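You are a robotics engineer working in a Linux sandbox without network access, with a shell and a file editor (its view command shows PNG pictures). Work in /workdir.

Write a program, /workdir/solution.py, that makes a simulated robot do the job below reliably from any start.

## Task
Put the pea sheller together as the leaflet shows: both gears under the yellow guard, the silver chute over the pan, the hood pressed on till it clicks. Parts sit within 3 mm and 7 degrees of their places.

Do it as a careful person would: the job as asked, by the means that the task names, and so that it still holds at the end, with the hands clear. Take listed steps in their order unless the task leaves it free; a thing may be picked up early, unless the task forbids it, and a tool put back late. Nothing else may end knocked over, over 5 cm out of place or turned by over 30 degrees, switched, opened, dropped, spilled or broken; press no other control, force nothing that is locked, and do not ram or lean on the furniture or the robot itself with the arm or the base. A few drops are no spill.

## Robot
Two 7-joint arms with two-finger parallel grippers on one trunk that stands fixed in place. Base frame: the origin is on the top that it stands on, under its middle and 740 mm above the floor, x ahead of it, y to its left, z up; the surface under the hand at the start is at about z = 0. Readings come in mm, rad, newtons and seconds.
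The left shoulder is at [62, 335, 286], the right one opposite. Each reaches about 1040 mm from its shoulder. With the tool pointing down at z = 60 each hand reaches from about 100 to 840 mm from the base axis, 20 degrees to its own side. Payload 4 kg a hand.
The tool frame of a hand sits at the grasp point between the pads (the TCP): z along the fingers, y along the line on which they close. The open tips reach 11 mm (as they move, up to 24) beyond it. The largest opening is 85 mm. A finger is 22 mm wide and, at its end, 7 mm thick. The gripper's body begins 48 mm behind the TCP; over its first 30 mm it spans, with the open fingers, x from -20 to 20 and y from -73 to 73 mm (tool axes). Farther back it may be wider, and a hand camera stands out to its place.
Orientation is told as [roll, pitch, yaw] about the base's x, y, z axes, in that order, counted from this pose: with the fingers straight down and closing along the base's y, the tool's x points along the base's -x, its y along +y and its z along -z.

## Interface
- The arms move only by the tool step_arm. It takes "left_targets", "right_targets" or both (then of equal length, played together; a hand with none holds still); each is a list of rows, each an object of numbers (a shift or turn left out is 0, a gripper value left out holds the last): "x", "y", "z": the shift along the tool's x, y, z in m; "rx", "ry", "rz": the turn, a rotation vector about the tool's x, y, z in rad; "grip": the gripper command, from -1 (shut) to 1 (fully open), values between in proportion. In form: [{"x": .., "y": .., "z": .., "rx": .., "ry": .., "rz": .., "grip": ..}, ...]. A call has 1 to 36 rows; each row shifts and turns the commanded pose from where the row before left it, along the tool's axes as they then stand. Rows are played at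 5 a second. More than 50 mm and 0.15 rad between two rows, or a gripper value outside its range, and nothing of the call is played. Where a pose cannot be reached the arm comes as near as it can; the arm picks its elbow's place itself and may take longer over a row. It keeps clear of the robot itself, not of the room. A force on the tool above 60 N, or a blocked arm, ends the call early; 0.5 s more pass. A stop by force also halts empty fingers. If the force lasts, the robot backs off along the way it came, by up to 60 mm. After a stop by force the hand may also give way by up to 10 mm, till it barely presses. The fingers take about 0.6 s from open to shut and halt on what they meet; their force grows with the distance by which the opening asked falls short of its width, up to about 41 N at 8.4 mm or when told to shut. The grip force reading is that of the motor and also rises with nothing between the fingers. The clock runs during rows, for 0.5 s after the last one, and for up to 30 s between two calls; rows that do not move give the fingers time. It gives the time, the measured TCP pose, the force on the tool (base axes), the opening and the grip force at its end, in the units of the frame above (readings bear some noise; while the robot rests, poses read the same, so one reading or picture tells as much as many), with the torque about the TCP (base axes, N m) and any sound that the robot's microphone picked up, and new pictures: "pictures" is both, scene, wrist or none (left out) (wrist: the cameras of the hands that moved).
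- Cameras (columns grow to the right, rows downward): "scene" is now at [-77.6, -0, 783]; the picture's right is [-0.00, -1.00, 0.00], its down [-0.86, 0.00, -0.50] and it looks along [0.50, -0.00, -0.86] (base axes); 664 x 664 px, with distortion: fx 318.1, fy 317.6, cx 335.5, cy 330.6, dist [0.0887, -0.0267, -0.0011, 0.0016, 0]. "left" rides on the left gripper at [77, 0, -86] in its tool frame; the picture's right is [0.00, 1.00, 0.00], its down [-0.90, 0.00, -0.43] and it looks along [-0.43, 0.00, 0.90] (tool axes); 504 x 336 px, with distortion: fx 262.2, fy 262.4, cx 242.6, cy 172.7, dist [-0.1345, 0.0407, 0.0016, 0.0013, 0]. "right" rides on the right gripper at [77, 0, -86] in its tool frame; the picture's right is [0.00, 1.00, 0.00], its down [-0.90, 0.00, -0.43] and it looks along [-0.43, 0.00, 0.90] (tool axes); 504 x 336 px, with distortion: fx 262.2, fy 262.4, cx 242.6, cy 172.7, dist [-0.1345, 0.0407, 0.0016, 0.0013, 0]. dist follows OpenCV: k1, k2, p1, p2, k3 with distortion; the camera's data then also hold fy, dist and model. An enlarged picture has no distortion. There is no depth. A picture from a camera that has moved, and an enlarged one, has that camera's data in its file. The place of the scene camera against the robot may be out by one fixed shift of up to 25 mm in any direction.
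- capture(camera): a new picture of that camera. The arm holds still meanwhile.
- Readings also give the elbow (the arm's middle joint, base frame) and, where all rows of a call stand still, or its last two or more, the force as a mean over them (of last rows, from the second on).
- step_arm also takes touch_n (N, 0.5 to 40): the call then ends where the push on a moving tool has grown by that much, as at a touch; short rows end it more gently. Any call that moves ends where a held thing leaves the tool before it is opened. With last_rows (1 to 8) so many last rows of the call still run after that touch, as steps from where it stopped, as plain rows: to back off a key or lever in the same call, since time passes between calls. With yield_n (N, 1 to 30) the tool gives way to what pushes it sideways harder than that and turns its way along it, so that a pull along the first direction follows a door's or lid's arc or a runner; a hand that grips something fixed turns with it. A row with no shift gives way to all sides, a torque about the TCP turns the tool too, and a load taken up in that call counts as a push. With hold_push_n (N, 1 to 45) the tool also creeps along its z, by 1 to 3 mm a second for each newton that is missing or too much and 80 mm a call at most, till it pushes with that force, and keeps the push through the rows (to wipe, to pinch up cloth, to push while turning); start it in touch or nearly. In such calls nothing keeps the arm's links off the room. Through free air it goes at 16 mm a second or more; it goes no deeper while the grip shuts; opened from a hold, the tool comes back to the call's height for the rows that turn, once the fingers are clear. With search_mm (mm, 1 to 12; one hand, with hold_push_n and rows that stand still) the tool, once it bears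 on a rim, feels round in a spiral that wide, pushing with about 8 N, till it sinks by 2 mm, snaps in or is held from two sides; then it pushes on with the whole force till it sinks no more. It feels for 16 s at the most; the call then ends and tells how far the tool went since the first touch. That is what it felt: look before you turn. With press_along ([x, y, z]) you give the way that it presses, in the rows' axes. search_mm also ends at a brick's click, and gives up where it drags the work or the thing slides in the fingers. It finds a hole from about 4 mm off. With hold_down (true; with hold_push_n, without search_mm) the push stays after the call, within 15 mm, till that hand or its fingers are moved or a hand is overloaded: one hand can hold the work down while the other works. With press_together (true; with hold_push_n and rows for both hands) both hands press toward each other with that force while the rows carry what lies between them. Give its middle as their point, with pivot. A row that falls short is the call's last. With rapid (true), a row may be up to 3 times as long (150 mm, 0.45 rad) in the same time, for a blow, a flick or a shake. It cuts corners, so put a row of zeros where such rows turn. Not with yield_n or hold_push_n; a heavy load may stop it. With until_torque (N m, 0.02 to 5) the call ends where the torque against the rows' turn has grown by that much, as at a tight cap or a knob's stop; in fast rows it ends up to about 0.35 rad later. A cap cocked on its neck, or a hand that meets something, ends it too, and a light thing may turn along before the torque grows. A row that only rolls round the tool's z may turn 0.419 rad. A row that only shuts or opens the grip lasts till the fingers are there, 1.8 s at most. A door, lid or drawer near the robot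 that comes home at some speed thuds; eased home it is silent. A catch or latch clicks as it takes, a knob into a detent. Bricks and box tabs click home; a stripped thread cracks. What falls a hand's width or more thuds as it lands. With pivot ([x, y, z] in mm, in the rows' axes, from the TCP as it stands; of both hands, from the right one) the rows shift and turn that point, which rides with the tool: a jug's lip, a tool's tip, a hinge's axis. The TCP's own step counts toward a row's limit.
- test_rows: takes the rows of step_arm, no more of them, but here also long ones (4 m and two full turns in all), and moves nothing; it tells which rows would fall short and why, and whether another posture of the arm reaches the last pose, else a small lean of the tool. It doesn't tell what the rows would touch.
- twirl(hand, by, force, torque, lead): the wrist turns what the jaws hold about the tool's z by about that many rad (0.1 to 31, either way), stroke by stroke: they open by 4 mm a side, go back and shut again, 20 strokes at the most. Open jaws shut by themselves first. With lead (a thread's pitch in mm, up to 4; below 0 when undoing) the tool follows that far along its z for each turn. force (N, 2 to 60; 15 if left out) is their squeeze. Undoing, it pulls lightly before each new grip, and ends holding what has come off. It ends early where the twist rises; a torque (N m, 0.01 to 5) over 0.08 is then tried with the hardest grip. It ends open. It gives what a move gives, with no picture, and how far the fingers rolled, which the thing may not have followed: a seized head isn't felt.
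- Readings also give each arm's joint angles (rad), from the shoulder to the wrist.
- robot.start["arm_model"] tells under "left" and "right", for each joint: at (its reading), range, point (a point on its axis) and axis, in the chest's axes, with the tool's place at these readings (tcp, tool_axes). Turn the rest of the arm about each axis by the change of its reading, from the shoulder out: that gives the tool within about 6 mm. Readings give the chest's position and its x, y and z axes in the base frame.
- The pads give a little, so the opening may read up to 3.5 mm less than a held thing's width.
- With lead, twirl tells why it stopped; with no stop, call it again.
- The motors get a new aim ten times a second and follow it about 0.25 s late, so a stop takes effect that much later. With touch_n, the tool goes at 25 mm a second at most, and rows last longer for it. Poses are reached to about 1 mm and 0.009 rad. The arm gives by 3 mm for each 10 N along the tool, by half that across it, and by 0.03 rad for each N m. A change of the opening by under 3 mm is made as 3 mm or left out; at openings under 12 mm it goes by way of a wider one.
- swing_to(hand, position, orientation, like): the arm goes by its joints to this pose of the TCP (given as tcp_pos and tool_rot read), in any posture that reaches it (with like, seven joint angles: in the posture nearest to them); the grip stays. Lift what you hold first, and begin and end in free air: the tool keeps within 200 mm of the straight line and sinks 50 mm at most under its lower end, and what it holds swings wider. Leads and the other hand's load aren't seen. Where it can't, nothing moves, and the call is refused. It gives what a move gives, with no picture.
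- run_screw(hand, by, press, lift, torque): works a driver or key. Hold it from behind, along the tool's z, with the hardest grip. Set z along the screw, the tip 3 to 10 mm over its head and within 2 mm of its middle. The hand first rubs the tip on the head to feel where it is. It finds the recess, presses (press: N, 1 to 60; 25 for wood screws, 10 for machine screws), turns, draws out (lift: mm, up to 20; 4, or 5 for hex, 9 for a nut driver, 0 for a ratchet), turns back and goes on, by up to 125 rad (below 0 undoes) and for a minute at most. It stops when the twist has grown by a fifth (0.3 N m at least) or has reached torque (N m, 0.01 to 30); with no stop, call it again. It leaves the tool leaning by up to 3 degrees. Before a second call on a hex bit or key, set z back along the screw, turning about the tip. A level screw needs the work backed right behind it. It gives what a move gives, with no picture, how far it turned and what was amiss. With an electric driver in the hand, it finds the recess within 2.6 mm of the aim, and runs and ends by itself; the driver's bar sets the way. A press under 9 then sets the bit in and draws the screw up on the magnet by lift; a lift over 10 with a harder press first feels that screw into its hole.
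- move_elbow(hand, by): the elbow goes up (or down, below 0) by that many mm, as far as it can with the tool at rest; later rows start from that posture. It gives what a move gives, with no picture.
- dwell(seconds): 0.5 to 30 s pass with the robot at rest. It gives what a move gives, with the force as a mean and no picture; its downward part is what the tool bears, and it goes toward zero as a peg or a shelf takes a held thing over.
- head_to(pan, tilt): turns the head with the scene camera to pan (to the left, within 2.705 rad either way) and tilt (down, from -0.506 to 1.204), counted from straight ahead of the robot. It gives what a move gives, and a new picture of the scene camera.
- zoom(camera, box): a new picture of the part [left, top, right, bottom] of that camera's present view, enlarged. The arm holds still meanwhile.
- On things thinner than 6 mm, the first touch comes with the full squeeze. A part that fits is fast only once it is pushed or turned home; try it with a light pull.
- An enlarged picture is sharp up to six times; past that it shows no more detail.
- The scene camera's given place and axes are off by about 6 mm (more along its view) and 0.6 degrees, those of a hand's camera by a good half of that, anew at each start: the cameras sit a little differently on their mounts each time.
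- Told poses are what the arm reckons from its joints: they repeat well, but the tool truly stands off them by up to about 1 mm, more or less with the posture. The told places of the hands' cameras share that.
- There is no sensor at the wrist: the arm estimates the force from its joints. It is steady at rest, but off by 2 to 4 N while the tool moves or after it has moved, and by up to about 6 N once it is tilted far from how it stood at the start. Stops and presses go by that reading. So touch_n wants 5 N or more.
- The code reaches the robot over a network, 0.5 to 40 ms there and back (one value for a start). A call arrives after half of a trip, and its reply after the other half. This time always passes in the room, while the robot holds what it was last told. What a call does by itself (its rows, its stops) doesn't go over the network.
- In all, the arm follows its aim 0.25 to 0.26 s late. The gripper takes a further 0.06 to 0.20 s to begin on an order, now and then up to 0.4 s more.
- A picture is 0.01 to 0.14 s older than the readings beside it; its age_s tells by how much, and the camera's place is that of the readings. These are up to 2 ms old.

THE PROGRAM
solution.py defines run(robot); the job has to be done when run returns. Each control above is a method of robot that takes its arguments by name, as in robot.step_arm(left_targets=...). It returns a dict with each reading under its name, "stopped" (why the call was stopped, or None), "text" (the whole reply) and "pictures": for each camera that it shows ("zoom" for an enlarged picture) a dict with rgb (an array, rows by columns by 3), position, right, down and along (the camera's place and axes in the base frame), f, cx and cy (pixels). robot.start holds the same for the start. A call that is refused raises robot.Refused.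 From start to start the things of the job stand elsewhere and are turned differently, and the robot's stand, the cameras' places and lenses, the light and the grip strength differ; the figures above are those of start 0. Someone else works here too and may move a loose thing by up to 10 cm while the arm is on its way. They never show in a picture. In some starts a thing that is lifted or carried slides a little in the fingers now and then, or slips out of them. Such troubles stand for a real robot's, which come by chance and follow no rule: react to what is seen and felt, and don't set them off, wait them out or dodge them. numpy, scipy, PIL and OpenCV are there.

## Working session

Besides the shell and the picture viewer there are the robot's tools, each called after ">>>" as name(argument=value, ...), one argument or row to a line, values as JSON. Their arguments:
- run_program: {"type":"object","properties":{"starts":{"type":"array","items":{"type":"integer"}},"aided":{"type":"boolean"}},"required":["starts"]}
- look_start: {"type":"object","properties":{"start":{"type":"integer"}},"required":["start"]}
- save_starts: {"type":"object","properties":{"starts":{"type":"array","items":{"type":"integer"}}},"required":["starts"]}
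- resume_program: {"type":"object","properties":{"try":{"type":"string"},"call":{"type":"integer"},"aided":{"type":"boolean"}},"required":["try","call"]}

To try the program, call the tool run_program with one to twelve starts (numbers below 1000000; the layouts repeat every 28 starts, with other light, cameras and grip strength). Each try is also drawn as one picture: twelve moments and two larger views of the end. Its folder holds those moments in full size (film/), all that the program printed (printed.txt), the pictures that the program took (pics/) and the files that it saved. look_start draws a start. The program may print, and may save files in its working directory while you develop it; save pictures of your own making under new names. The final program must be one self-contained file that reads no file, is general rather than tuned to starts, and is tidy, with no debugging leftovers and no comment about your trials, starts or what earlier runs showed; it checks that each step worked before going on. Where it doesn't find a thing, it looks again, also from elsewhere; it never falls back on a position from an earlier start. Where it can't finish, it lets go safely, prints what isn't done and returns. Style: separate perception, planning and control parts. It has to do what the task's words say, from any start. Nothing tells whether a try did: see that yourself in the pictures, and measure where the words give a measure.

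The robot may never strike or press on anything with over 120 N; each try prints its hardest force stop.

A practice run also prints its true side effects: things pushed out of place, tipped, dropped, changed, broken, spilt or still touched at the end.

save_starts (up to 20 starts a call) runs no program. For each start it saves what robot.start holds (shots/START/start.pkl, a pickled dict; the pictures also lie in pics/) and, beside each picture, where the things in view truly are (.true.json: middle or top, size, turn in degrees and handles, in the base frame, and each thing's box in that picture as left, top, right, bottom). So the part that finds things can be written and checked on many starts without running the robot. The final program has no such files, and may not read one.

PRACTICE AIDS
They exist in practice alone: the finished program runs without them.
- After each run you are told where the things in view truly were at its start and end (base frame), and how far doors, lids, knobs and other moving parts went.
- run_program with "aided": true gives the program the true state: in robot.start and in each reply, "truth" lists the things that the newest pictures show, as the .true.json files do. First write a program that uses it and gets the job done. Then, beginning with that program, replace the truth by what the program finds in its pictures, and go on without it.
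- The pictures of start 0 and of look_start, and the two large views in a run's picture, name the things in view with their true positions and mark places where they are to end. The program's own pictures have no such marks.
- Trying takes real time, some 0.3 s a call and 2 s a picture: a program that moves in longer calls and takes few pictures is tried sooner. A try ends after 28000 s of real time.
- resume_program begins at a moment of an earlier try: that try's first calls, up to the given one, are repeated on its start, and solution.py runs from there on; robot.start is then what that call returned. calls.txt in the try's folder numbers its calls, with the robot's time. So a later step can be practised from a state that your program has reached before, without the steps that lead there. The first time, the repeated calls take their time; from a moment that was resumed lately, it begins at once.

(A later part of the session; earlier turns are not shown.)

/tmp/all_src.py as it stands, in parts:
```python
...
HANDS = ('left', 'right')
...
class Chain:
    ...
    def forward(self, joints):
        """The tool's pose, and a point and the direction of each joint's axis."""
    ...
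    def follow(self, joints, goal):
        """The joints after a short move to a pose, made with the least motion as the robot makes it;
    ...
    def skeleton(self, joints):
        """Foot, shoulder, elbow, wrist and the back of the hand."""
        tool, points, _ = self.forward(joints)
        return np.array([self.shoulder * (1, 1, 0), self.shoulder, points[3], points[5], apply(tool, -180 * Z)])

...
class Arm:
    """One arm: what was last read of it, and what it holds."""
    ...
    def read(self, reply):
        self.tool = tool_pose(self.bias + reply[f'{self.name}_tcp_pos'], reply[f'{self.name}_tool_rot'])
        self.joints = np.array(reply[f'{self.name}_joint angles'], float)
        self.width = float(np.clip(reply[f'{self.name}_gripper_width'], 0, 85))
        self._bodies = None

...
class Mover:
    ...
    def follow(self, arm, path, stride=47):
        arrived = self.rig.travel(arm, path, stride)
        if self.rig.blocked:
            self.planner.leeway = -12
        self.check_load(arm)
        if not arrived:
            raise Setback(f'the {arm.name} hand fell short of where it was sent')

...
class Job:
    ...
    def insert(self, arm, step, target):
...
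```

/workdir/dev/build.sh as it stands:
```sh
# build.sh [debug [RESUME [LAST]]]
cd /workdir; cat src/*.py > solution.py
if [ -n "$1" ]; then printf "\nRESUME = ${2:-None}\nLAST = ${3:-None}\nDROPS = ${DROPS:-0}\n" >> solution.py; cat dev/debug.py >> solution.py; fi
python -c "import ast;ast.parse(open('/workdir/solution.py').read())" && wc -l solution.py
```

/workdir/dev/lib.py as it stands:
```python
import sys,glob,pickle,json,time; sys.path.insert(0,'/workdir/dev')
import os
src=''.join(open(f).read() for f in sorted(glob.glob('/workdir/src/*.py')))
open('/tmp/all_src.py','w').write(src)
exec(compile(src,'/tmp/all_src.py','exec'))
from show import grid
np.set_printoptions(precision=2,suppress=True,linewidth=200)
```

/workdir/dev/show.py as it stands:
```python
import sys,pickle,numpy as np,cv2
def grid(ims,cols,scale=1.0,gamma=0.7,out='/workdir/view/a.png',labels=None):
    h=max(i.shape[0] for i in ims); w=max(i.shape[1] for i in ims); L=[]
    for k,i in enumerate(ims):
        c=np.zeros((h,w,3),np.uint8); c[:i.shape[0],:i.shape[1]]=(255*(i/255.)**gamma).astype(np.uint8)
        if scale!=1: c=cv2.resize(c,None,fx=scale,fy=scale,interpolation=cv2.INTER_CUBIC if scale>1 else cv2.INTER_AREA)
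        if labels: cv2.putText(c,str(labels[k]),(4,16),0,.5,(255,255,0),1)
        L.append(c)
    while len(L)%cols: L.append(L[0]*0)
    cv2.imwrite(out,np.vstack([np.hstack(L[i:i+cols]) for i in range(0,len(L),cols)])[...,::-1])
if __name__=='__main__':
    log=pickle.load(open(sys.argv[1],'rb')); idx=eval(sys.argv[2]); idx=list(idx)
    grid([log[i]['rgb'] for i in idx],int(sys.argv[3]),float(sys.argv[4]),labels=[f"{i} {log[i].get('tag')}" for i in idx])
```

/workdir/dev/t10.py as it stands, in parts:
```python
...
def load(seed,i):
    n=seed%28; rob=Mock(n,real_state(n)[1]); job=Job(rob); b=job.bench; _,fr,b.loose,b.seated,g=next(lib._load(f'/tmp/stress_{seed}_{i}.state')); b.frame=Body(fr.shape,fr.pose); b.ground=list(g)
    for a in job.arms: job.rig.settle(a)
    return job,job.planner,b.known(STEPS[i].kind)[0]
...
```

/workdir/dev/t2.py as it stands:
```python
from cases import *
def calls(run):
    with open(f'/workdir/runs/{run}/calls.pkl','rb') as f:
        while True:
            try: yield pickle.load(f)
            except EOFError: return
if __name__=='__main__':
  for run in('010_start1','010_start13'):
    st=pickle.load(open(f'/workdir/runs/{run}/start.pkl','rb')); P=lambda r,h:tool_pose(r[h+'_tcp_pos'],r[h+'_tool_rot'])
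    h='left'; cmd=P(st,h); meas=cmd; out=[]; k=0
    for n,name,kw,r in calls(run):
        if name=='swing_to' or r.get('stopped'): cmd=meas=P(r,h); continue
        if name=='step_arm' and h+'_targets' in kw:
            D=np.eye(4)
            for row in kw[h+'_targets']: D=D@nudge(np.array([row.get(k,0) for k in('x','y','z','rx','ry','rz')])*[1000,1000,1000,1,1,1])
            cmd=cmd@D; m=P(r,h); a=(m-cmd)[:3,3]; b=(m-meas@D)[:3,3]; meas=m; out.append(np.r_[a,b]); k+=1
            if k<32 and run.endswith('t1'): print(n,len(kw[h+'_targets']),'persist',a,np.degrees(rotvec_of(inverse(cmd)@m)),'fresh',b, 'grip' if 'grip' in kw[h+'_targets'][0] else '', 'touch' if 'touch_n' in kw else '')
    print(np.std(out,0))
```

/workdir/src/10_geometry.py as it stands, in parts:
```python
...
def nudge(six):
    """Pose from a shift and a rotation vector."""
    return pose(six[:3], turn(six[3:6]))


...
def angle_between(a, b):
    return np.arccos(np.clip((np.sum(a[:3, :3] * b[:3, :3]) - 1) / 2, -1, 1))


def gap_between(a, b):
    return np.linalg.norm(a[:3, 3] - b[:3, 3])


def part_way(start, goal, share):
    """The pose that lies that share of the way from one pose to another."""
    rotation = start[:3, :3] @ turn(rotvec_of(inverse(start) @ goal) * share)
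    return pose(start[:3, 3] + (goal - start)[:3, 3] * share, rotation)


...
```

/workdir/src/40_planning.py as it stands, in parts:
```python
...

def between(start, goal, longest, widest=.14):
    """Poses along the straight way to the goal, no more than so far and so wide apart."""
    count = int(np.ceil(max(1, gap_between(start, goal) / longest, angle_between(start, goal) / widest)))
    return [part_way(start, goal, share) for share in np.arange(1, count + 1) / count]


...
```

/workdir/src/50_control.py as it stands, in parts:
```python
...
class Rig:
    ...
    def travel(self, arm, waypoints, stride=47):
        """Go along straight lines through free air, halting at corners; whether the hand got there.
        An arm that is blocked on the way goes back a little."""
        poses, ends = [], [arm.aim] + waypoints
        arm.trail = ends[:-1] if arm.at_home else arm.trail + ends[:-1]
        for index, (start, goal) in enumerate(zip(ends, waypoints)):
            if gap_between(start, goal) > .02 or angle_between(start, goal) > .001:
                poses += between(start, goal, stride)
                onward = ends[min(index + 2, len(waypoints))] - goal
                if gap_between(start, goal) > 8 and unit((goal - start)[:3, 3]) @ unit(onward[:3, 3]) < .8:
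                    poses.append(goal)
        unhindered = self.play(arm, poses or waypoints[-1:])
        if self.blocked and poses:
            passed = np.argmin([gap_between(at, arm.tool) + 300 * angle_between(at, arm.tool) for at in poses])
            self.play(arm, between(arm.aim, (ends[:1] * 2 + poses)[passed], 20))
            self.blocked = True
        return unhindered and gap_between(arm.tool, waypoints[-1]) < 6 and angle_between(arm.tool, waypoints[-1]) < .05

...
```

```bash
cd /workdir; sh dev/build.sh; python dev/sum.py 023 short | sed -E 's/\[home [^]]*\]@[0-9]+ ?//g' | cut -c1-900
```

```text
2747 solution.py
131: cra:r22* [crank roller slipped]@128 [PROVOKED nylon [-46. -0. 211.]]@163 [nylon bearing slipped]@164 [haul nylon 4 0.45 0.58 at [ 2. -85. 56.]]@189 [haul nylon 4 0.40 0.69 at [ -0. -41. 57.]]@220 nyl:l11*p2 nyl:r11*p1 [PROVOKED nylon [-34. 32. 211.]]@292 [nylon bearing slipped]@293 [haul nylon 4 0.70 0.75 at [ 73. 170. 14.]]@317 nyl:l22* pla:r33* pre:l22*p1 way_out@434 [gear guard slipped]@503 [haul gear g 4 0.32 0.45 at [82. 11. 51.]]@534 gea:r22*p1 DONE cpu 348 sim1076.2
132: cra:r33*p2 [fingers did not close on nylon bearing.]@188 [PROVOKED pressu [ -0. 46. 194.]]@263 [pressure block slipped]@264 [haul pressu 4 0.80 0.93 at [ 1. 46. 148.]]@288 [PROVOKED pressu [ -1. 125. 207.]]@323 [pressure block slipped]@324 [haul pressu 4 0.43 0.30 at [ 5. 66. 107.]]@348 inspect@355 face@355 fee:r0* pre:r44*p1 probe@423 DONE cpu 175 sim783.8
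133: probe@148 [PROVOKED hull c [-19. 26. 199.]]@219 [hull chute slipped]@220 [haul hull c 4 0.83 0.80 at [ 76. 129. 18.]]@245 [PROVOKED hull c [ 8. 62. 199.]]@263 [hull chute slipped]@264 [haul hull c 4 0.44 0.59 at [130. 192. 10.]]@289 hul:l22* hul:l33* [feed chute slipped]@368 [haul feed c 4 0.75 0.80 at [ -1. -55. 108.]]@393 hoo:l55*s0.4 probe@450 DONE way_out@463 cpu 175 sim765.3
134: [PROVOKED nylon [-46. 0. 211.]]@132 [nylon bearing slipped]@133 [haul nylon 4 0.83 0.51 at [-47. -0. 113.]]@157 [PROVOKED nylon [ 46. -0. 200.]]@175 [nylon bearing slipped]@176 [haul nylon 4 0.41 0.54 at [ -2. -83. 63.]]@200 [haul nylon 4 0.43 0.59 at [ -8. -87. 47.]]@231 look nyl:l0*p1 [nylon bearing slipped]@256 [haul nylon 4 0.38 0.27 at [-29. -34. 17.]]@287 nyl:r44*p1 nyl:l22*p1 [nylon bearing slipped]@340 [haul nylon 4 0.35 0.29 at [-10. -41. 14.]]@365 way_out@366 [haul nylon 4 0.38 0.46 at [ 19. -100. 20.]]@396 inspect@403 face@403 hoo:r44* nyl:r55*p1 nyl:l22*p1 DONE cpu 707 sim1254.9
135: probe@60 cra:r22* [PROVOKED pressu [ 46. -0. 206.]]@225 [pressure block slipped]@226 [haul pressu 4 0.78 0.71 at [ 44. -0. 148.]]@250 [PROVOKED hull c [-111. 50. 211.]]@285 [hull chute slipped]@286 [haul hull c 4 0.34 0.71 at [ 4. 4. 125.]]@310 [hull chute slipped]@328 hul:r44* probe@390 DONE cpu 151 sim729.5
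136: pea:r44p2 cra:r22* pla:l44*s0.4 way_out@188 [PROVOKED gear g [-107. 10. 245.]]@293 [gear guard slipped]@294 [haul gear g 4 0.41 0.56 at [-63. -69. 80.]]@318 gea:l44* [PROVOKED gear g [-80. -1. 245.]]@358 [gear guard slipped]@359 [haul gear g 4 0.92 0.75 at [-164. -18. 13.]]@383 gea:l33* way_out@407 way_back@408 DONE cpu 175 sim777.4
137: [fingers did not close on pea pan.]@54 [PROVOKED pressu [ 27. -120. 205.]]@195 [pressure block slipped]@196 [haul pressu 4 0.48 0.53 at [-64. 4. 122.]]@221 [PROVOKED pressu [-46. -0. 205.]]@239 [pressure block slipped]@240 [haul pressu 4 0.75 0.75 at [ 73. 147. 11.] ]@264 pre:l22* { the arm was blocked (upper arm on something outsi}@314 [left hand fell short of where it was sent.]@315 pre:l11* DONE cpu 182 sim751.5
138: cra:r22* [crank roller slipped]@125 [haul crank 4 0.58 0.55 at [145. 200. 12.]]@149 [nylon bearing slipped]@185 pla:r44* probe@326 [PROVOKED feed c [ -0. -54. 197.]]@343 [feed chute slipped]@344 [haul feed c 4 0.74 0.69 at [ 65. -123. 37.]]@368 fee:r20* [PROVOKED feed c [ -1. -97. 208.]]@407 [feed chute slipped]@408 [haul feed c 4 0.34 0.70 at [-24. -80. 40.]]@432 [haul feed c 4 0.34 0.64 at [ -2. -75. 41.]]@463 DONE cpu 248 sim881.6
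```

```bash
cd /workdir; awk '/#30[5-9]|#31[0-9]/' runs/023_start137/log.txt | cut -c1-260; grep -l "was blocked\|leant" runs/01[5-9]*/log.txt runs/02*/log.txt; grep -h "was blocked\|leant" runs/01[5-9]*/log.txt runs/02*/log.txt | grep STOP | cut -c1-230; python - <<'EOF'
import pickle,numpy as np
np.set_printoptions(precision=2,suppress=True,linewidth=200)
f=open('/workdir/runs/023_start137/calls.pkl','rb')
while True:
    try: n,name,kw,r=pickle.load(f)
    except EOFError: break
    if 309<=n<=318 and name!='zoom':
        rows=kw.get('right_targets') or kw.get('left_targets') or []
        print(n,name,len(rows),r.get('t'),r.get('left_tcp_pos'),r.get('left_tool_rot'),r.get('left_joint angles'),r.get('left_elbow'),r.get('left_force'))
        if n==314: print(r['text'][:900])
EOF
```

```text
 493.3 #306    travel left True to [483.79 153.44 119.27] off [0.06 0.25 0.63] 0.2 w 40.3
 493.3 #307    locate_afresh pressure block 0.90 shown 1.00 at [464.37 118.44   9.95]  moved 19.9 turned 180
 493.3 #308 pick left pressure block final=False pinch 0 lean 22 skew 0.0 open 41
 495.8 #309    travel left True to [481.03 148.63 105.36] off [-0.18 -0.44  0.04] 0.3 w 40.3
 499.4 #310    feel True off [ 0.5  -0.35 -0.22] F [-0.7 -1.9  0.1]
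 501.9 #312    travel left True to [467.86 123.69  60.6 ] off [ 0.5  0.5 -0.1] 0.0 w 18.9
 501.9 #312    pick width 18.9/18.9 q [ 0.61  0.81  0.62  1.76 -0.93  1.09 -0.56]
 501.9 #312 lay_down 
 509.3 #314    STOP stopped in row 28 (left hand): the arm was blocked (upper arm on something outside); the commanded pose is now the measured one [('left_force', [-1.2, -2.8, 1.8])]
 509.3 #314    EXTRA {'the left upper arm leant on something, up to 85 N': '', 'hardest press of base, trunk or arm so far': '73 N', 'stops so far': 1, 'stopped in row 28 (left hand)': 'the arm was blocked (upper arm on something outside); the commanded pose i
 510.5 #315    EXTRA {'hardest press of base, trunk or arm so far': '73 N', 'stops so far': 1}
 510.5 #315    travel left False to [472.17 144.91  53.73] off [ -1.31  -6.92 154.37] 71.9 w 18.9
 510.5 #315 PRINT Setback: the left hand fell short of where it was sent.
 510.5 #315 recover 
 510.5 #315 put_back 
 510.5 #316 lay_down 
 521.7 #318    EXTRA {'hardest press of base, trunk or arm so far': '73 N', 'stops so far': 1}
 521.7 #318    travel left True to [227.17  39.91  53.73] off [-0.41  0.48 -0.83] 0.2 w 18.9
 521.7 #319    locate_held pressure block 0.92 shown 0.82 at [206.91  28.99  40.34] err [-0.09 -0.01  0.34] yaw -0.1 tilt 104.1/104 slid [-0.46 -0.03 -0.48] [-0.11 -0.   -0.13]
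runs/017_start34/log.txt
runs/017_start47/log.txt
runs/017_start57/log.txt
runs/017_start61/log.txt
runs/018_start47/log.txt
runs/023_start137/log.txt
 142.8 #96     STOP stopped in row 14 (left hand): the arm was blocked (upper arm on something outside); the commanded pose is now the measured one [('left_force', [-0.4, -0.1, 0.8])]
 143.9 #98     STOP stopped in row 3 (left hand): the arm was blocked (upper arm on something outside); the commanded pose is now the measured one [('left_force', [0.6, -1.5, -0.5])]
 144.8 #100    STOP stopped in row 2 (left hand): the arm was blocked; the commanded pose is now the measured one [('left_force', [-0.3, -1.7, 0.2])]
 145.6 #102    STOP stopped in row 2 (left hand): the arm was blocked; the commanded pose is now the measured one [('left_force', [0.8, -1.4, -0.1])]
 146.6 #104    STOP stopped in row 2 (left hand): the arm was blocked (upper arm on something outside); the commanded pose is now the measured one [('left_force', [0.2, -1.9, 0.2])]
 147.4 #106    STOP stopped in row 2 (left hand): the arm was blocked; the commanded pose is now the measured one [('left_force', [0.3, -0.4, -0.1])]
 148.3 #108    STOP stopped in row 2 (left hand): the arm was blocked; the commanded pose is now the measured one [('left_force', [0.6, -1.5, -0.4])]
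 149.1 #110    STOP stopped in row 2 (left hand): the arm was blocked (upper arm on something outside); the commanded pose is now the measured one [('left_force', [0.4, -1.2, -0.2])]
 150.0 #112    STOP stopped in row 2 (left hand): the arm was blocked; the commanded pose is now the measured one [('left_force', [-0.6, -0.2, -0.5])]
 215.4 #128    STOP stopped in row 10 (left hand): the arm was blocked; the commanded pose is now the measured one [('left_force', [1.8, 0.3, -1.7])]
 216.3 #130    STOP stopped in row 2 (left hand): the arm was blocked (upper arm on something outside); the commanded pose is now the measured one [('left_force', [1.4, 0.4, -1.8])]
 217.1 #132    STOP stopped in row 2 (left hand): the arm was blocked; the commanded pose is now the measured one [('left_force', [1.7, 0.5, -1.6])]
 217.9 #134    STOP stopped in row 2 (left hand): the arm was blocked; the commanded pose is now the measured one [('left_force', [0.6, 0.8, -0.4])]
 218.8 #136    STOP stopped in row 2 (left hand): the arm was blocked; the commanded pose is now the measured one [('left_force', [0.6, 0.2, -0.4])]
 219.6 #138    STOP stopped in row 2 (left hand): the arm was blocked; the commanded pose is now the measured one [('left_force', [0.7, -0.2, -0.8])]
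 220.4 #140    STOP stopped in row 2 (left hand): the arm was blocked (upper arm on something outside); the commanded pose is now the measured one [('left_force', [1.0, -0.1, -1.2])]
 221.2 #142    STOP stopped in row 2 (left hand): the arm was blocked (upper arm on something outside); the commanded pose is now the measured one [('left_force', [1.1, -0.6, -1.8])]
 222.1 #144    STOP stopped in row 2 (left hand): the arm was blocked (upper arm on something outside); the commanded pose is now the measured one [('left_force', [0.9, 0.0, -1.5])]
 222.9 #146    STOP stopped in row 2 (left hand): the arm was blocked (upper arm on something outside); the commanded pose is now the measured one [('left_force', [1.4, 0.0, -1.0])]
 223.7 #148    STOP stopped in row 2 (left hand): the arm was blocked (upper arm on something outside); the commanded pose is now the measured one [('left_force', [0.8, 0.0, -1.3])]
 224.6 #150    STOP stopped in row 2 (left hand): the arm was blocked (upper arm on something outside); the commanded pose is now the measured one [('left_force', [1.3, 0.1, -1.4])]
 225.4 #152    STOP stopped in row 2 (left hand): the arm was blocked (upper arm on something outside); the commanded pose is now the measured one [('left_force', [1.4, 0.1, -1.3])]
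 226.2 #154    STOP stopped in row 2 (left hand): the arm was blocked (upper arm on something outside); the commanded pose is now the measured one [('left_force', [1.3, 0.2, -0.5])]
 464.9 #278    STOP stopped in row 23 (left hand): the arm was blocked (upper arm on something outside); the commanded pose is now the measured one [('left_force', [-2.0, -0.1, -2.2])]
 203.0 #125    STOP stopped in row 11 (left hand): the arm was blocked; the commanded pose is now the measured one [('left_force', [1.2, 0.9, -0.2])]
 203.8 #127    STOP stopped in row 2 (left hand): the arm was blocked; the commanded pose is now the measured one [('left_force', [0.6, -0.4, -0.6])]
 166.8 #139    STOP stopped in row 14 (left hand): the arm was blocked (upper arm on something outside); the commanded pose is now the measured one [('left_force', [0.8, 0.2, -1.2])]
 509.3 #314    STOP stopped in row 28 (left hand): the arm was blocked (upper arm on something outside); the commanded pose is now the measured one [('left_force', [-1.2, -2.8, 1.8])]
309 step_arm 2 495.8 [481.1, 148.2, 105.4] [-0.002, -0.382, -2.071] [0.583, 0.747, 0.67, 1.703, -0.845, 1.199, -0.606] [305.1, 177.0, 591.8] [-0.8, -2.4, 1.6]
310 step_arm 15 499.4 [468.2, 123.7, 35.6] [-0.004, -0.384, -2.072] [0.6, 0.859, 0.602, 1.77, -0.969, 1.056, -0.522] [327.9, 154.0, 557.9] [-0.7, -1.9, 0.1]
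311 step_arm 1 500.5 [468.1, 123.7, 35.6] [-0.004, -0.382, -2.072] [0.6, 0.859, 0.602, 1.77, -0.969, 1.056, -0.522] [327.9, 154.0, 557.9] [-0.6, -1.9, 0.2]
312 step_arm 4 501.9 [468.6, 124.2, 60.5] [-0.004, -0.382, -2.072] [0.613, 0.812, 0.623, 1.758, -0.925, 1.094, -0.565] [316.0, 159.1, 573.1] [-2.2, -2.5, 0.2]
313 test_rows 9 None None None None None None
314 step_arm 36 509.3 [469.1, 138.8, 210.5] [-0.007, 0.623, 1.38] [-0.136, 0.499, -0.236, 1.756, -0.593, 1.051, 2.023] [257.9, 363.1, 656.0] [-1.2, -2.8, 1.8]
t: 509.3
left_tcp_pos: [469.1, 138.8, 210.5]
left_tool_rot: [-0.007, 0.623, 1.38]
left_force: [-1.2, -2.8, 1.8]
left_ft_torque: [0.53, -0.2, -0.09]
left_gripper_width: 18.9
left_grip_force: 35.9
left_joint angles: [-0.136, 0.499, -0.236, 1.756, -0.593, 1.051, 2.023]
left_elbow: [257.9, 363.1, 656.0]
right_tcp_pos: [481.8, -286.3, 521.6]
right_tool_rot: [0.288, 0.0, -1.468]
right_force: [1.3, -0.6, 0.6]
right_ft_torque: [0.1, 0.22, -0.03]
right_gripper_width: 41.3
right_grip_force: 0.1
right_joint angles: [0.04, 0.106, -0.073, 1.094, 0.01, 1.655, 1.566]
right_elbow: [104.1, -334.1, 704.0]
left joints allow a turn about the tool's z of: [2.618, -5.411]
the left upper arm leant on something, up to 85 N
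chest position: [-0.1, 0.0, 285.7]
chest axes: [[1.0, 0.0, 0.0], [0.0, 1.0, 0.0], [0.0, 0.0, 1.0]]
head pan, tilt: [0.079, 1.058]
hardest press of base, trunk or arm so far: 73 N
stops so far
315 step_arm 3 510.5 [471.1, 138.0, 208.1] [0.003, 0.518, 1.716] [-0.028, 0.375, -0.168, 1.897, -0.613, 0.831, 1.714] [212.9, 340.0, 678.1] [-0.7, -4.7, 0.1]
316 test_rows 5 None None None None None None
317 test_rows 5 None None None None None None
318 step_arm 24 521.7 [227.0, 40.4, 52.9] [0.004, 0.941, 0.525] [0.155, 0.974, -0.36, 1.944, -0.559, 0.935, 2.656] [403.2, 281.9, 524.1] [-0.8, -4.1, 0.4]
```

```bash
cd /workdir/dev; cat > t33.py <<'EOF'
from lib import *
from t2 import calls
run,N=sys.argv[1].split(':'); N=int(N)
start=pickle.load(open(f'/workdir/runs/{run}/start.pkl','rb')); arm=Arm('left',start); C={c[0]:c for c in calls(run)}
prev=max(n for n in C if n<N and 'left_tcp_pos' in C[n][3]); arm.read(C[prev][3]); q=arm.joints; T=arm.tool
print('start elbow',start['left_elbow'],'ready',arm.chain.skeleton(arm.ready)[2])
for k,row in enumerate(C[N][2]['left_targets']):
    T=T@nudge(np.r_[[row[a]*1000 for a in 'xyz'],[row[a] for a in('rx','ry','rz')]]); q=arm.chain.follow(q,T)
    if k%3==0 or k==27: print(k+1,T[:3,3].round(),q,arm.chain.skeleton(q)[2].round(),arm.chain.skeleton(q)[3].round())
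print(C[N][3]['left_joint angles'],C[N][3]['left_elbow'])
EOF
python t33.py 023_start137:314
```

```text
start elbow [212.1, 324.1, 677.9] ready [102.13 331.2  704.44]
1 [469. 124.  97.] [ 0.63  0.75  0.66  1.73 -0.87  1.16 -0.63] [297. 164. 592.] [525. 225. 384.]
4 [469. 125. 208.] [ 0.68  0.58  0.74  1.61 -0.73  1.37 -0.81] [247. 187. 635.] [526. 225. 495.]
7 [469. 126. 208.] [ 0.73  0.59  0.71  1.55 -0.61  1.37 -0.67] [242. 178. 634.] [528. 191. 505.]
10 [470. 128. 208.] [ 0.8   0.56  0.67  1.54 -0.44  1.29 -0.44] [223. 171. 640.] [510. 148. 514.]
13 [470. 131. 208.] [ 0.87  0.49  0.62  1.64 -0.3   1.12 -0.18] [194. 182. 656.] [471. 130. 517.]
16 [471. 133. 208.] [ 0.84  0.38  0.53  1.79 -0.25  0.9   0.18] [170. 217. 676.] [431. 151. 514.]
19 [471. 135. 208.] [ 0.66  0.3   0.38  1.91 -0.37  0.73  0.71] [163. 258. 687.] [412. 197. 505.]
22 [471. 137. 208.] [ 0.36  0.3   0.2   1.95 -0.62  0.76  1.42] [181. 291. 687.] [424. 255. 490.]
25 [472. 139. 208.] [ 0.12  0.41  0.09  1.85 -0.74  0.99  1.98] [229. 315. 671.] [470. 305. 469.]
28 [472. 142. 208.] [ 0.01  0.6   0.01  1.61 -0.67  1.31  2.26] [299. 333. 632.] [550. 327. 443.]
31 [473. 144. 208.] [ 0.    0.82 -0.07  1.28 -0.54  1.66  2.41] [369. 335. 572.] [638. 307. 412.]
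34 [473. 145. 169.] [ 0.04  1.03 -0.12  1.06 -0.44  1.83  2.53] [420. 321. 504.] [690. 271. 351.]
[-0.136, 0.499, -0.236, 1.756, -0.593, 1.051, 2.023] [257.9, 363.1, 656.0]
```

```bash
cd /workdir/dev; cat > t34.py <<'EOF'
# how far the real left elbow strays from the predicted one at the end of each call, and how far left it gets
from lib import *
from t2 import calls
E=[]
for d in sorted(glob.glob('/workdir/runs/02[0-3]*')):
    run=os.path.basename(d); start=pickle.load(open(d+'/start.pkl','rb')); arm=Arm('left',start); last=start
    for n,name,kw,r in calls(run):
        if name=='step_arm' and 'left_targets' in kw and len(kw['left_targets'])>4 and not r.get('stopped') and len(kw)==1:
            arm.read(last); q=arm.joints; T=arm.tool; most=-1e9
            for row in kw['left_targets']:
                T=T@nudge(np.r_[[row.get(a,0)*1000 for a in 'xyz'],[row.get(a,0) for a in('rx','ry','rz')]]); q=arm.chain.follow(q,T)
                if q is None: break
                most=max(most,arm.chain.skeleton(q)[2,1])
            if q is not None:
                e=arm.chain.skeleton(q)[2]; real=arm.chain.skeleton(np.array(r['left_joint angles']))[2]
                E.append((real[1]-e[1],real[1],most,run,n,len(kw['left_targets']),np.round(r['left_joint angles'],2)))
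        if 'left_tcp_pos' in r: last=r
d=np.array([e[0] for e in E]); print(len(E),np.percentile(d,[0,1,10,50,90,99,99.8,100]))
for e in sorted(E,key=lambda e:-e[1])[:10]: print(np.round(e[:3]),*e[3:])
print()
for e in sorted(E,key=lambda e:-e[0])[:10]: print(np.round(e[:3]),*e[3:])
print(np.percentile([e[2] for e in E],[50,75,90,95,99,100]))
EOF
timeout 550 python t34.py
```

```text
1634 [-38.7  -10.16  -2.31   0.17   2.3   10.83  32.21  55.03]
[ -0. 370. 371.] 022_start203 230 15 [-0.19  0.45 -0.61  2.11  0.41  0.7   0.78]
[  3. 359. 356.] 020_start119 386 15 [-0.14  0.43 -0.51  2.11  0.33  0.68  0.87]
[ -0. 356. 356.] 021_start122 356 5 [-0.06  0.74 -0.92  2.26 -0.23  0.27  1.64]
[ 33. 352. 319.] 023_start133 318 19 [-0.04  1.1  -0.32  0.82 -0.07  1.7   2.46]
[  0. 349. 348.] 021_start118 144 10 [-0.14  0.19 -0.99  1.08  0.22  1.66  1.41]
[ -0. 348. 348.] 021_start113 249 10 [-0.14  0.18 -0.98  1.08  0.21  1.66  1.41]
[ 18. 347. 329.] 023_start131 346 10 [-0.04  0.77 -0.61  1.47  0.48  1.06  1.94]
[ -2. 346. 348.] 020_start118 123 10 [-0.12  0.18 -0.93  1.09  0.19  1.66  1.43]
[  0. 345. 345.] 020_start113 241 10 [-0.1   0.18 -0.92  1.08  0.2   1.66  1.42]
[ -3. 345. 348.] 022_start202 118 10 [-0.1   0.18 -0.93  1.08  0.2   1.66  1.42]

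[ 55. 275. 231.] 021_start118 135 18 [ 0.21  0.81 -0.72  1.23  0.39  1.14  0.71]
[ 50. 271. 230.] 020_start118 114 18 [ 0.22  0.79 -0.68  1.24  0.35  1.12  0.73]
[ 48. 271. 232.] 022_start202 109 18 [ 0.22  0.8  -0.69  1.23  0.36  1.13  0.73]
[ 33. 352. 319.] 023_start133 318 19 [-0.04  1.1  -0.32  0.82 -0.07  1.7   2.46]
[29. 72. 43.] 023_start134 348 12 [ 1.    0.83  1.17  1.04  2.14 -1.83 -1.02]
[ 24. 179. 262.] 021_start126 294 20 [ 0.55  0.79 -0.2   1.06  0.15  1.31  0.83]
[ 24. 184. 166.] 023_start135 168 18 [ 0.53  0.78 -0.25  1.05  0.18  1.32  0.82]
[ 20. 169. 256.] 022_start210 199 20 [ 0.76  0.6   0.02  1.39 -0.01  1.15  0.82]
[ 18. 347. 329.] 023_start131 346 10 [-0.04  0.77 -0.61  1.47  0.48  1.06  1.94]
[ 16. 339. 323.] 022_start203 173 19 [-0.03  0.16 -0.81  1.08  0.16  1.66  1.45]
[260.52 323.02 332.63 334.8  344.9  370.53]
```

```bash
cd /workdir/dev; python - <<'EOF'
from lib import *
start=pickle.load(open('/workdir/runs/023_start137/start.pkl','rb')); print(np.array(start['arm_model']['left']['range']).T)
EOF
for c in 021_start118:135 023_start133:318 021_start126:294 022_start210:199 023_start131:346; do echo $c; python t33.py $c | tail -n +2 | cut -c1-130; done
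```

```text
[[-3.05 -2.2  -3.05  0.03 -3.05 -2.04 -3.05]
 [ 3.05  2.2   3.05  2.53  3.05  2.04  3.05]]
021_start118:135
1 [164. -42.  92.] [ 1.5   0.46  0.09  2.12  0.27  0.48 -1.31] [ 79. 143. 662.] [109. -21. 395.]
4 [164. -42. 201.] [ 1.46  0.25  0.04  1.97  0.21  0.84 -1.21] [ 76. 228. 694.] [109. -21. 505.]
7 [238. -39. 201.] [ 1.22  0.26  0.03  1.95  0.14  0.78 -0.69] [102. 231. 693.] [190.  -5. 505.]
10 [349. -34. 201.] [ 0.85  0.36 -0.05  1.81  0.01  0.79  0.06] [161. 224. 680.] [316.  14. 505.]
13 [461. -30. 201.] [ 0.56  0.54 -0.16  1.51 -0.04  0.94  0.65] [245. 222. 648.] [447.  28. 505.]
16 [535. -26. 201.] [ 0.44  0.7  -0.23  1.23 -0.01  1.12  0.97] [306. 221. 609.] [535.  33. 505.]
[0.208, 0.81, -0.719, 1.229, 0.387, 1.14, 0.709] [356.9, 275.0, 579.0]
023_start133:318
1 [480. 146. 147.] [1.35 0.64 0.6  2.11 1.02 0.56 0.83] [121.  82. 620.] [282.  31. 355.]
4 [489. 150. 191.] [1.2  0.46 0.49 2.03 0.83 0.66 1.18] [135. 155. 661.] [313.  49. 425.]
7 [514. 165. 191.] [0.7  0.42 0.21 1.81 0.33 0.76 1.88] [195. 223. 670.] [419. 110. 481.]
10 [539. 179. 191.] [ 0.34  0.55  0.05  1.5  -0.02  1.09  2.33] [269. 262. 645.] [536. 177. 501.]
13 [564. 193. 191.] [ 0.13  0.8  -0.02  1.09 -0.19  1.53  2.51] [359. 296. 580.] [653. 245. 483.]
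16 [581. 202. 191.] [ 0.05  1.02 -0.06  0.73 -0.28  1.87  2.51] [419. 319. 506.] [727. 287. 451.]
19 [581. 202. 123.] [ 0.04  1.08 -0.05  0.82 -0.27  1.72  2.56] [431. 319. 485.] [727. 287. 383.]
[-0.044, 1.101, -0.316, 0.819, -0.073, 1.698, 2.457] [433.9, 352.2, 478.3]
021_start126:294
1 [116.  10.  95.] [ 1.49  0.39  0.14  2.21 -0.11  0.54 -1.16] [ 78. 169. 674.] [118.  12. 405.]
4 [117.  11. 206.] [ 1.54  0.16  0.17  2.04 -0.04  0.93 -1.23] [ 68. 262. 701.] [118.  13. 515.]
7 [187.   4. 206.] [ 1.36  0.22  0.2   1.97 -0.06  0.95 -0.77] [ 84. 241. 696.] [188.   6. 515.]
10 [292.  -6. 206.] [ 1.11  0.34  0.19  1.79 -0.08  1.01 -0.16] [129. 205. 682.] [293.  -5. 515.]
13 [397. -16. 206.] [ 0.88  0.5   0.14  1.54 -0.08  1.11  0.35] [192. 177. 655.] [398. -15. 515.]
16 [501. -26. 206.] [ 0.71  0.69  0.06  1.19 -0.04  1.26  0.8 ] [267. 160. 610.] [502. -26. 515.]
19 [536. -29. 195.] [ 0.66  0.77  0.04  1.07 -0.03  1.31  0.94] [295. 154. 587.] [536. -29. 505.]
[0.553, 0.787, -0.202, 1.056, 0.148, 1.314, 0.831] [316.0, 179.1, 584.1]
022_start210:199
1 [117.  10.  95.] [ 1.64  0.4   0.32  2.21 -0.24  0.56 -1.02] [ 54. 162. 672.] [117.  10. 404.]
4 [118.  10. 205.] [ 1.74  0.17  0.41  2.05 -0.08  0.94 -1.17] [ 53. 256. 700.] [117.  11. 515.]
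7 [172.   4. 205.] [ 1.58  0.22  0.42  1.99 -0.11  0.95 -0.75] [ 64. 238. 696.] [172.   5. 515.]
10 [254.  -6. 205.] [ 1.35  0.31  0.39  1.86 -0.14  1.   -0.17] [ 94. 205. 686.] [254.  -5. 515.]
13 [335. -16. 205.] [ 1.13  0.42  0.33  1.69 -0.16  1.06  0.34] [139. 176. 669.] [336. -15. 515.]
16 [417. -26. 205.] [ 0.94  0.55  0.25  1.46 -0.14  1.15  0.79] [195. 156. 644.] [417. -25. 515.]
19 [444. -29. 194.] [ 0.88  0.61  0.22  1.39 -0.14  1.16  0.93] [218. 148. 631.] [445. -28. 504.]
[0.763, 0.604, 0.019, 1.389, -0.01, 1.148, 0.82] [237.1, 169.1, 632.0]
023_start131:346
1 [530. 154. 130.] [0.76 0.61 0.01 1.99 1.22 0.73 0.84] [238. 167. 631.] [353.  52. 362.]
4 [540. 159. 130.] [ 0.48  0.57 -0.16  1.86  0.88  0.7   1.32] [264. 229. 640.] [416.  88. 404.]
7 [555. 168. 130.] [ 0.1   0.67 -0.44  1.58  0.47  0.92  1.89] [320. 309. 616.] [523. 149. 437.]
10 [560. 170. 129.] [ 0.02  0.74 -0.49  1.47  0.38  1.03  2.01] [341. 329. 599.] [560. 170. 438.]
[-0.037, 0.77, -0.613, 1.466, 0.48, 1.059, 1.937] [350.2, 346.8, 589.9]
```

```bash
cd /workdir/dev; cat > t35.py <<'EOF'
from lib import *
from t2 import calls
E=[]
for d in sorted(glob.glob('/workdir/runs/02[0-3]*')):
    run=os.path.basename(d); start=pickle.load(open(d+'/start.pkl','rb')); arms={h:Arm(h,start) for h in HANDS}; last=start
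    for n,name,kw,r in calls(run):
        h=next((h for h in HANDS if h+'_targets' in kw),None)
        if name=='step_arm' and len(kw[h+'_targets'])>4 and not r.get('stopped') and len(kw)==1:
            arm=arms[h]; arm.read(last); q=arm.joints; T0=arm.tool; F=arm.chain.forward(q)[0]; T=T0; Q=[q]
            for row in kw[h+'_targets']:
                T=T@nudge(np.r_[[row.get(a,0)*1000 for a in 'xyz'],[row.get(a,0) for a in('rx','ry','rz')]]); q=arm.chain.follow(q,T)
                if q is None: break
                Q.append(q)
            if q is not None: E.append((run,n,h,np.array(Q),np.array(r[h+'_joint angles']),r['t']-last['t']))
        if 'left_tcp_pos' in r: last=r
pickle.dump(E,open('/tmp/drift.pkl','wb'))
EOF
timeout 550 python t35.py; python - <<'EOF'
import pickle,numpy as np
np.set_printoptions(precision=3,suppress=True,linewidth=200)
E=pickle.load(open('/tmp/drift.pkl','rb'))
dr=np.array([np.linalg.norm(e[4]-e[3][-1]) for e in E]); D=[np.abs(np.diff(e[3],axis=0)) for e in E]
for j in range(7):
    m=np.array([d[:,j].max() for d in D]); print('joint',j,end=': ')
    for lo,hi in zip([0,.1,.13,.16,.19,.22,.26],[.1,.13,.16,.19,.22,.26,9]):
        s=(m>=lo)&(m<hi)
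        if s.any(): print(f'[{lo}] n{s.sum()} {np.median(dr[s]):.2f}/{np.percentile(dr[s],95):.2f}',end='  ')
    print()
for k in np.argsort(-dr)[:25]: print(E[k][0],E[k][1],E[k][2][0],'%.2f'%dr[k],len(D[k]),'maxstep',D[k].max(0).round(2),'drift',(E[k][4]-E[k][3][-1]).round(2))
EOF
```

```text
joint 0: [0] n3539 0.02/0.08  [0.1] n122 0.02/0.66  [0.13] n47 0.05/0.55  [0.16] n20 0.06/0.75  [0.19] n20 0.07/0.37  [0.22] n8 0.23/0.64  [0.26] n13 0.07/0.24  
joint 1: [0] n3327 0.02/0.09  [0.1] n320 0.03/0.21  [0.13] n76 0.03/0.39  [0.16] n27 0.03/0.32  [0.19] n12 0.06/0.41  [0.22] n4 0.05/0.26  [0.26] n3 0.08/0.08  
joint 2: [0] n3672 0.02/0.10  [0.1] n43 0.03/0.22  [0.13] n17 0.04/0.13  [0.16] n11 0.07/0.52  [0.19] n6 0.09/0.32  [0.22] n4 0.17/0.34  [0.26] n16 0.06/0.22  
joint 3: [0] n2746 0.02/0.07  [0.1] n346 0.02/0.19  [0.13] n296 0.03/0.22  [0.16] n187 0.03/0.12  [0.19] n51 0.02/0.30  [0.22] n39 0.03/0.08  [0.26] n104 0.03/0.22  
joint 4: [0] n3661 0.02/0.08  [0.1] n44 0.04/0.52  [0.13] n23 0.06/0.80  [0.16] n21 0.16/0.55  [0.19] n10 0.15/0.64  [0.22] n4 0.08/0.64  [0.26] n6 0.09/0.25  
joint 5: [0] n2862 0.02/0.08  [0.1] n583 0.02/0.19  [0.13] n196 0.03/0.26  [0.16] n60 0.03/0.28  [0.19] n33 0.03/0.40  [0.22] n12 0.04/0.13  [0.26] n23 0.06/0.28  
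joint 6: [0] n1796 0.02/0.07  [0.1] n738 0.02/0.06  [0.13] n687 0.03/0.07  [0.16] n349 0.02/0.06  [0.19] n110 0.05/0.42  [0.22] n54 0.32/0.75  [0.26] n35 0.35/0.92  
020_start117 328 r 1.10 19 maxstep [0.16 0.11 0.06 0.13 0.16 0.11 0.33] drift [ 0.4   0.04  0.63  0.01 -0.61 -0.23  0.49]
020_start119 188 r 1.00 7 maxstep [0.16 0.11 0.06 0.12 0.13 0.13 0.33] drift [ 0.52  0.03  0.68  0.02 -0.34 -0.11  0.37]
023_start132 477 r 0.92 15 maxstep [0.1  0.1  0.05 0.07 0.02 0.13 0.23] drift [ 0.59 -0.02  0.68  0.02 -0.14  0.    0.17]
020_start119 127 r 0.89 10 maxstep [0.17 0.15 0.07 0.11 0.15 0.13 0.39] drift [ 0.41  0.03  0.6   0.01 -0.35 -0.15  0.36]
023_start137 439 l 0.83 19 maxstep [0.1  0.07 0.03 0.08 0.13 0.1  0.3 ] drift [ 0.43 -0.    0.58  0.02 -0.28 -0.15  0.25]
021_start128 153 l 0.79 20 maxstep [0.11 0.08 0.06 0.17 0.07 0.15 0.25] drift [ 0.4  -0.02  0.52  0.01 -0.3  -0.    0.32]
021_start126 286 l 0.77 19 maxstep [0.11 0.08 0.06 0.17 0.07 0.15 0.25] drift [ 0.41 -0.03  0.51  0.02 -0.27 -0.01  0.29]
021_start126 436 r 0.75 12 maxstep [0.11 0.06 0.05 0.14 0.04 0.09 0.24] drift [-0.44  0.05 -0.58 -0.02  0.13  0.01 -0.09]
020_start120 445 r 0.74 20 maxstep [0.16 0.12 0.03 0.09 0.22 0.14 0.36] drift [ 0.25  0.13  0.37  0.01 -0.36 -0.2   0.4 ]
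021_start118 135 l 0.73 18 maxstep [0.13 0.09 0.04 0.15 0.05 0.12 0.26] drift [-0.23  0.1  -0.49 -0.02  0.4   0.05 -0.26]
023_start132 190 r 0.73 14 maxstep [0.08 0.07 0.04 0.12 0.06 0.07 0.23] drift [-0.45  0.04 -0.56 -0.01  0.1   0.   -0.07]
023_start132 146 r 0.70 36 maxstep [0.06 0.05 0.05 0.08 0.04 0.05 0.21] drift [ 0.39  0.07  0.52  0.02 -0.13  0.01  0.23]
020_start121 278 l 0.68 16 maxstep [0.12 0.08 0.05 0.16 0.05 0.13 0.25] drift [ 0.35 -0.03  0.44  0.02 -0.26 -0.02  0.27]
020_start120 434 l 0.67 15 maxstep [0.08 0.1  0.04 0.09 0.05 0.07 0.23] drift [-0.4   0.05 -0.52 -0.04  0.1   0.02 -0.07]
023_start137 389 l 0.66 22 maxstep [0.1  0.07 0.06 0.11 0.07 0.09 0.23] drift [ 0.29 -0.02  0.43  0.01 -0.3  -0.01  0.27]
021_start123 235 r 0.66 36 maxstep [0.22 0.08 0.19 0.11 0.2  0.12 0.34] drift [-0.42  0.02 -0.5  -0.01  0.08 -0.   -0.06]
022_start209 150 l 0.66 14 maxstep [0.08 0.07 0.03 0.09 0.06 0.07 0.24] drift [-0.4   0.04 -0.5  -0.02  0.09  0.   -0.06]
022_start202 109 l 0.65 18 maxstep [0.13 0.09 0.04 0.15 0.05 0.12 0.26] drift [-0.2   0.09 -0.43 -0.01  0.36  0.04 -0.24]
022_start202 101 l 0.65 19 maxstep [0.13 0.09 0.06 0.17 0.09 0.12 0.25] drift [ 0.31 -0.03  0.41  0.01 -0.27 -0.07  0.27]
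020_start118 114 l 0.64 18 maxstep [0.13 0.09 0.04 0.15 0.05 0.12 0.26] drift [-0.21  0.08 -0.43 -0.01  0.35  0.03 -0.23]
023_start132 217 l 0.64 23 maxstep [0.08 0.06 0.05 0.1  0.07 0.05 0.24] drift [ 0.24  0.01  0.42  0.01 -0.32  0.02  0.25]
020_start118 106 l 0.64 19 maxstep [0.12 0.09 0.06 0.17 0.09 0.12 0.25] drift [ 0.31 -0.02  0.4   0.01 -0.27 -0.06  0.27]
021_start118 127 l 0.63 19 maxstep [0.12 0.09 0.06 0.17 0.09 0.12 0.25] drift [ 0.31 -0.03  0.4   0.01 -0.26 -0.07  0.26]
021_start116 230 r 0.63 19 maxstep [0.08 0.07 0.05 0.11 0.05 0.06 0.22] drift [ 0.23 -0.01  0.42  0.01 -0.33 -0.01  0.25]
021_start122 310 r 0.62 17 maxstep [0.25 0.1  0.11 0.11 0.19 0.13 0.32] drift [-0.19  0.11 -0.3  -0.    0.32 -0.13 -0.35]
```

```bash
cd /workdir; cat > /tmp/e.py <<'EOF'
import sys; sys.path.insert(0,'/workdir/dev'); from ed import *
sub('40_planning.py','''def between(start, goal, longest, widest=.14):
    """Poses along the straight way to the goal, no more than so far and so wide apart."""
    count = int(np.ceil(max(1, gap_between(start, goal) / longest, angle_between(start, goal) / widest)))
    return [part_way(start, goal, share) for share in np.arange(1, count + 1) / count]
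''','''def between(start, goal, longest, widest=.14, fewest=1):
    """Poses along the straight way to the goal, no more than so far and so wide apart."""
    count = int(np.ceil(max(fewest, gap_between(start, goal) / longest, angle_between(start, goal) / widest)))
    return [part_way(start, goal, share) for share in np.arange(1, count + 1) / count]


def paced(chain, joints, start, goal, longest):
    """Poses along the straight way to the goal, and the joints at its end. They are close enough together for the
    wrist to do its own rolling; where it has to hurry, the robot helps by swinging the elbow."""
    poses, fastest = between(start, goal, longest), 0
    for tool in poses:
        after = chain.follow(joints, tool)
        if after is not None:
            joints, fastest = after, max(fastest, abs(after[6] - joints[6]))
    return between(start, goal, longest, fewest=len(poses) * max(1, fastest / .17)), joints
''')
sub('50_control.py','''        poses, ends = [], [arm.aim] + waypoints
''','''        poses, ends, joints = [], [arm.aim] + waypoints, arm.joints
''','''                poses += between(start, goal, stride)
''','''                leg, joints = paced(arm.chain, joints, start, goal, stride)
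                poses += leg
''')
EOF
python /tmp/e.py; sh dev/build.sh; awk 'length>120{print FILENAME": "FNR": "length}' src/*.py; cd dev; python mock.py "[0,7,25]" | cut -c1-250
```

```text
2759 solution.py
0 sim 472 cpu 27 calls 191 tests 66 sw 12 pea p:r0 bronz:r0 bronz:l0 crank:r12 nylon:l0 nylon:l0 plain:r29*33/0 plain:l0 press:l0 press:r11 hull :r0 feed :l0 gear :l0 hood:l44*44/0 hood:l0 |
7 sim 395 cpu 9 calls 164 tests 57 sw 9 pea p:r0 bronz:r0 bronz:r0 crank:l12 nylon:r0 nylon:r0 plain:r3 press:l0 press:l0 hull :l0 feed :r0 gear :r0 hood:r0 |
25 sim 418 cpu 6 calls 167 tests 60 sw 12 pea p:r0 bronz:l0 bronz:l0 crank:r12 nylon:r0 nylon:r0 plain:r0 press:r0 press:l0 hull :r0 feed :l0 gear :r0 hood:l33 |
```

```bash
cd /workdir; sh dev/build.sh debug; grep -n "^DROPS" solution.py
```

```text
2940 solution.py
2763:DROPS = 0
```

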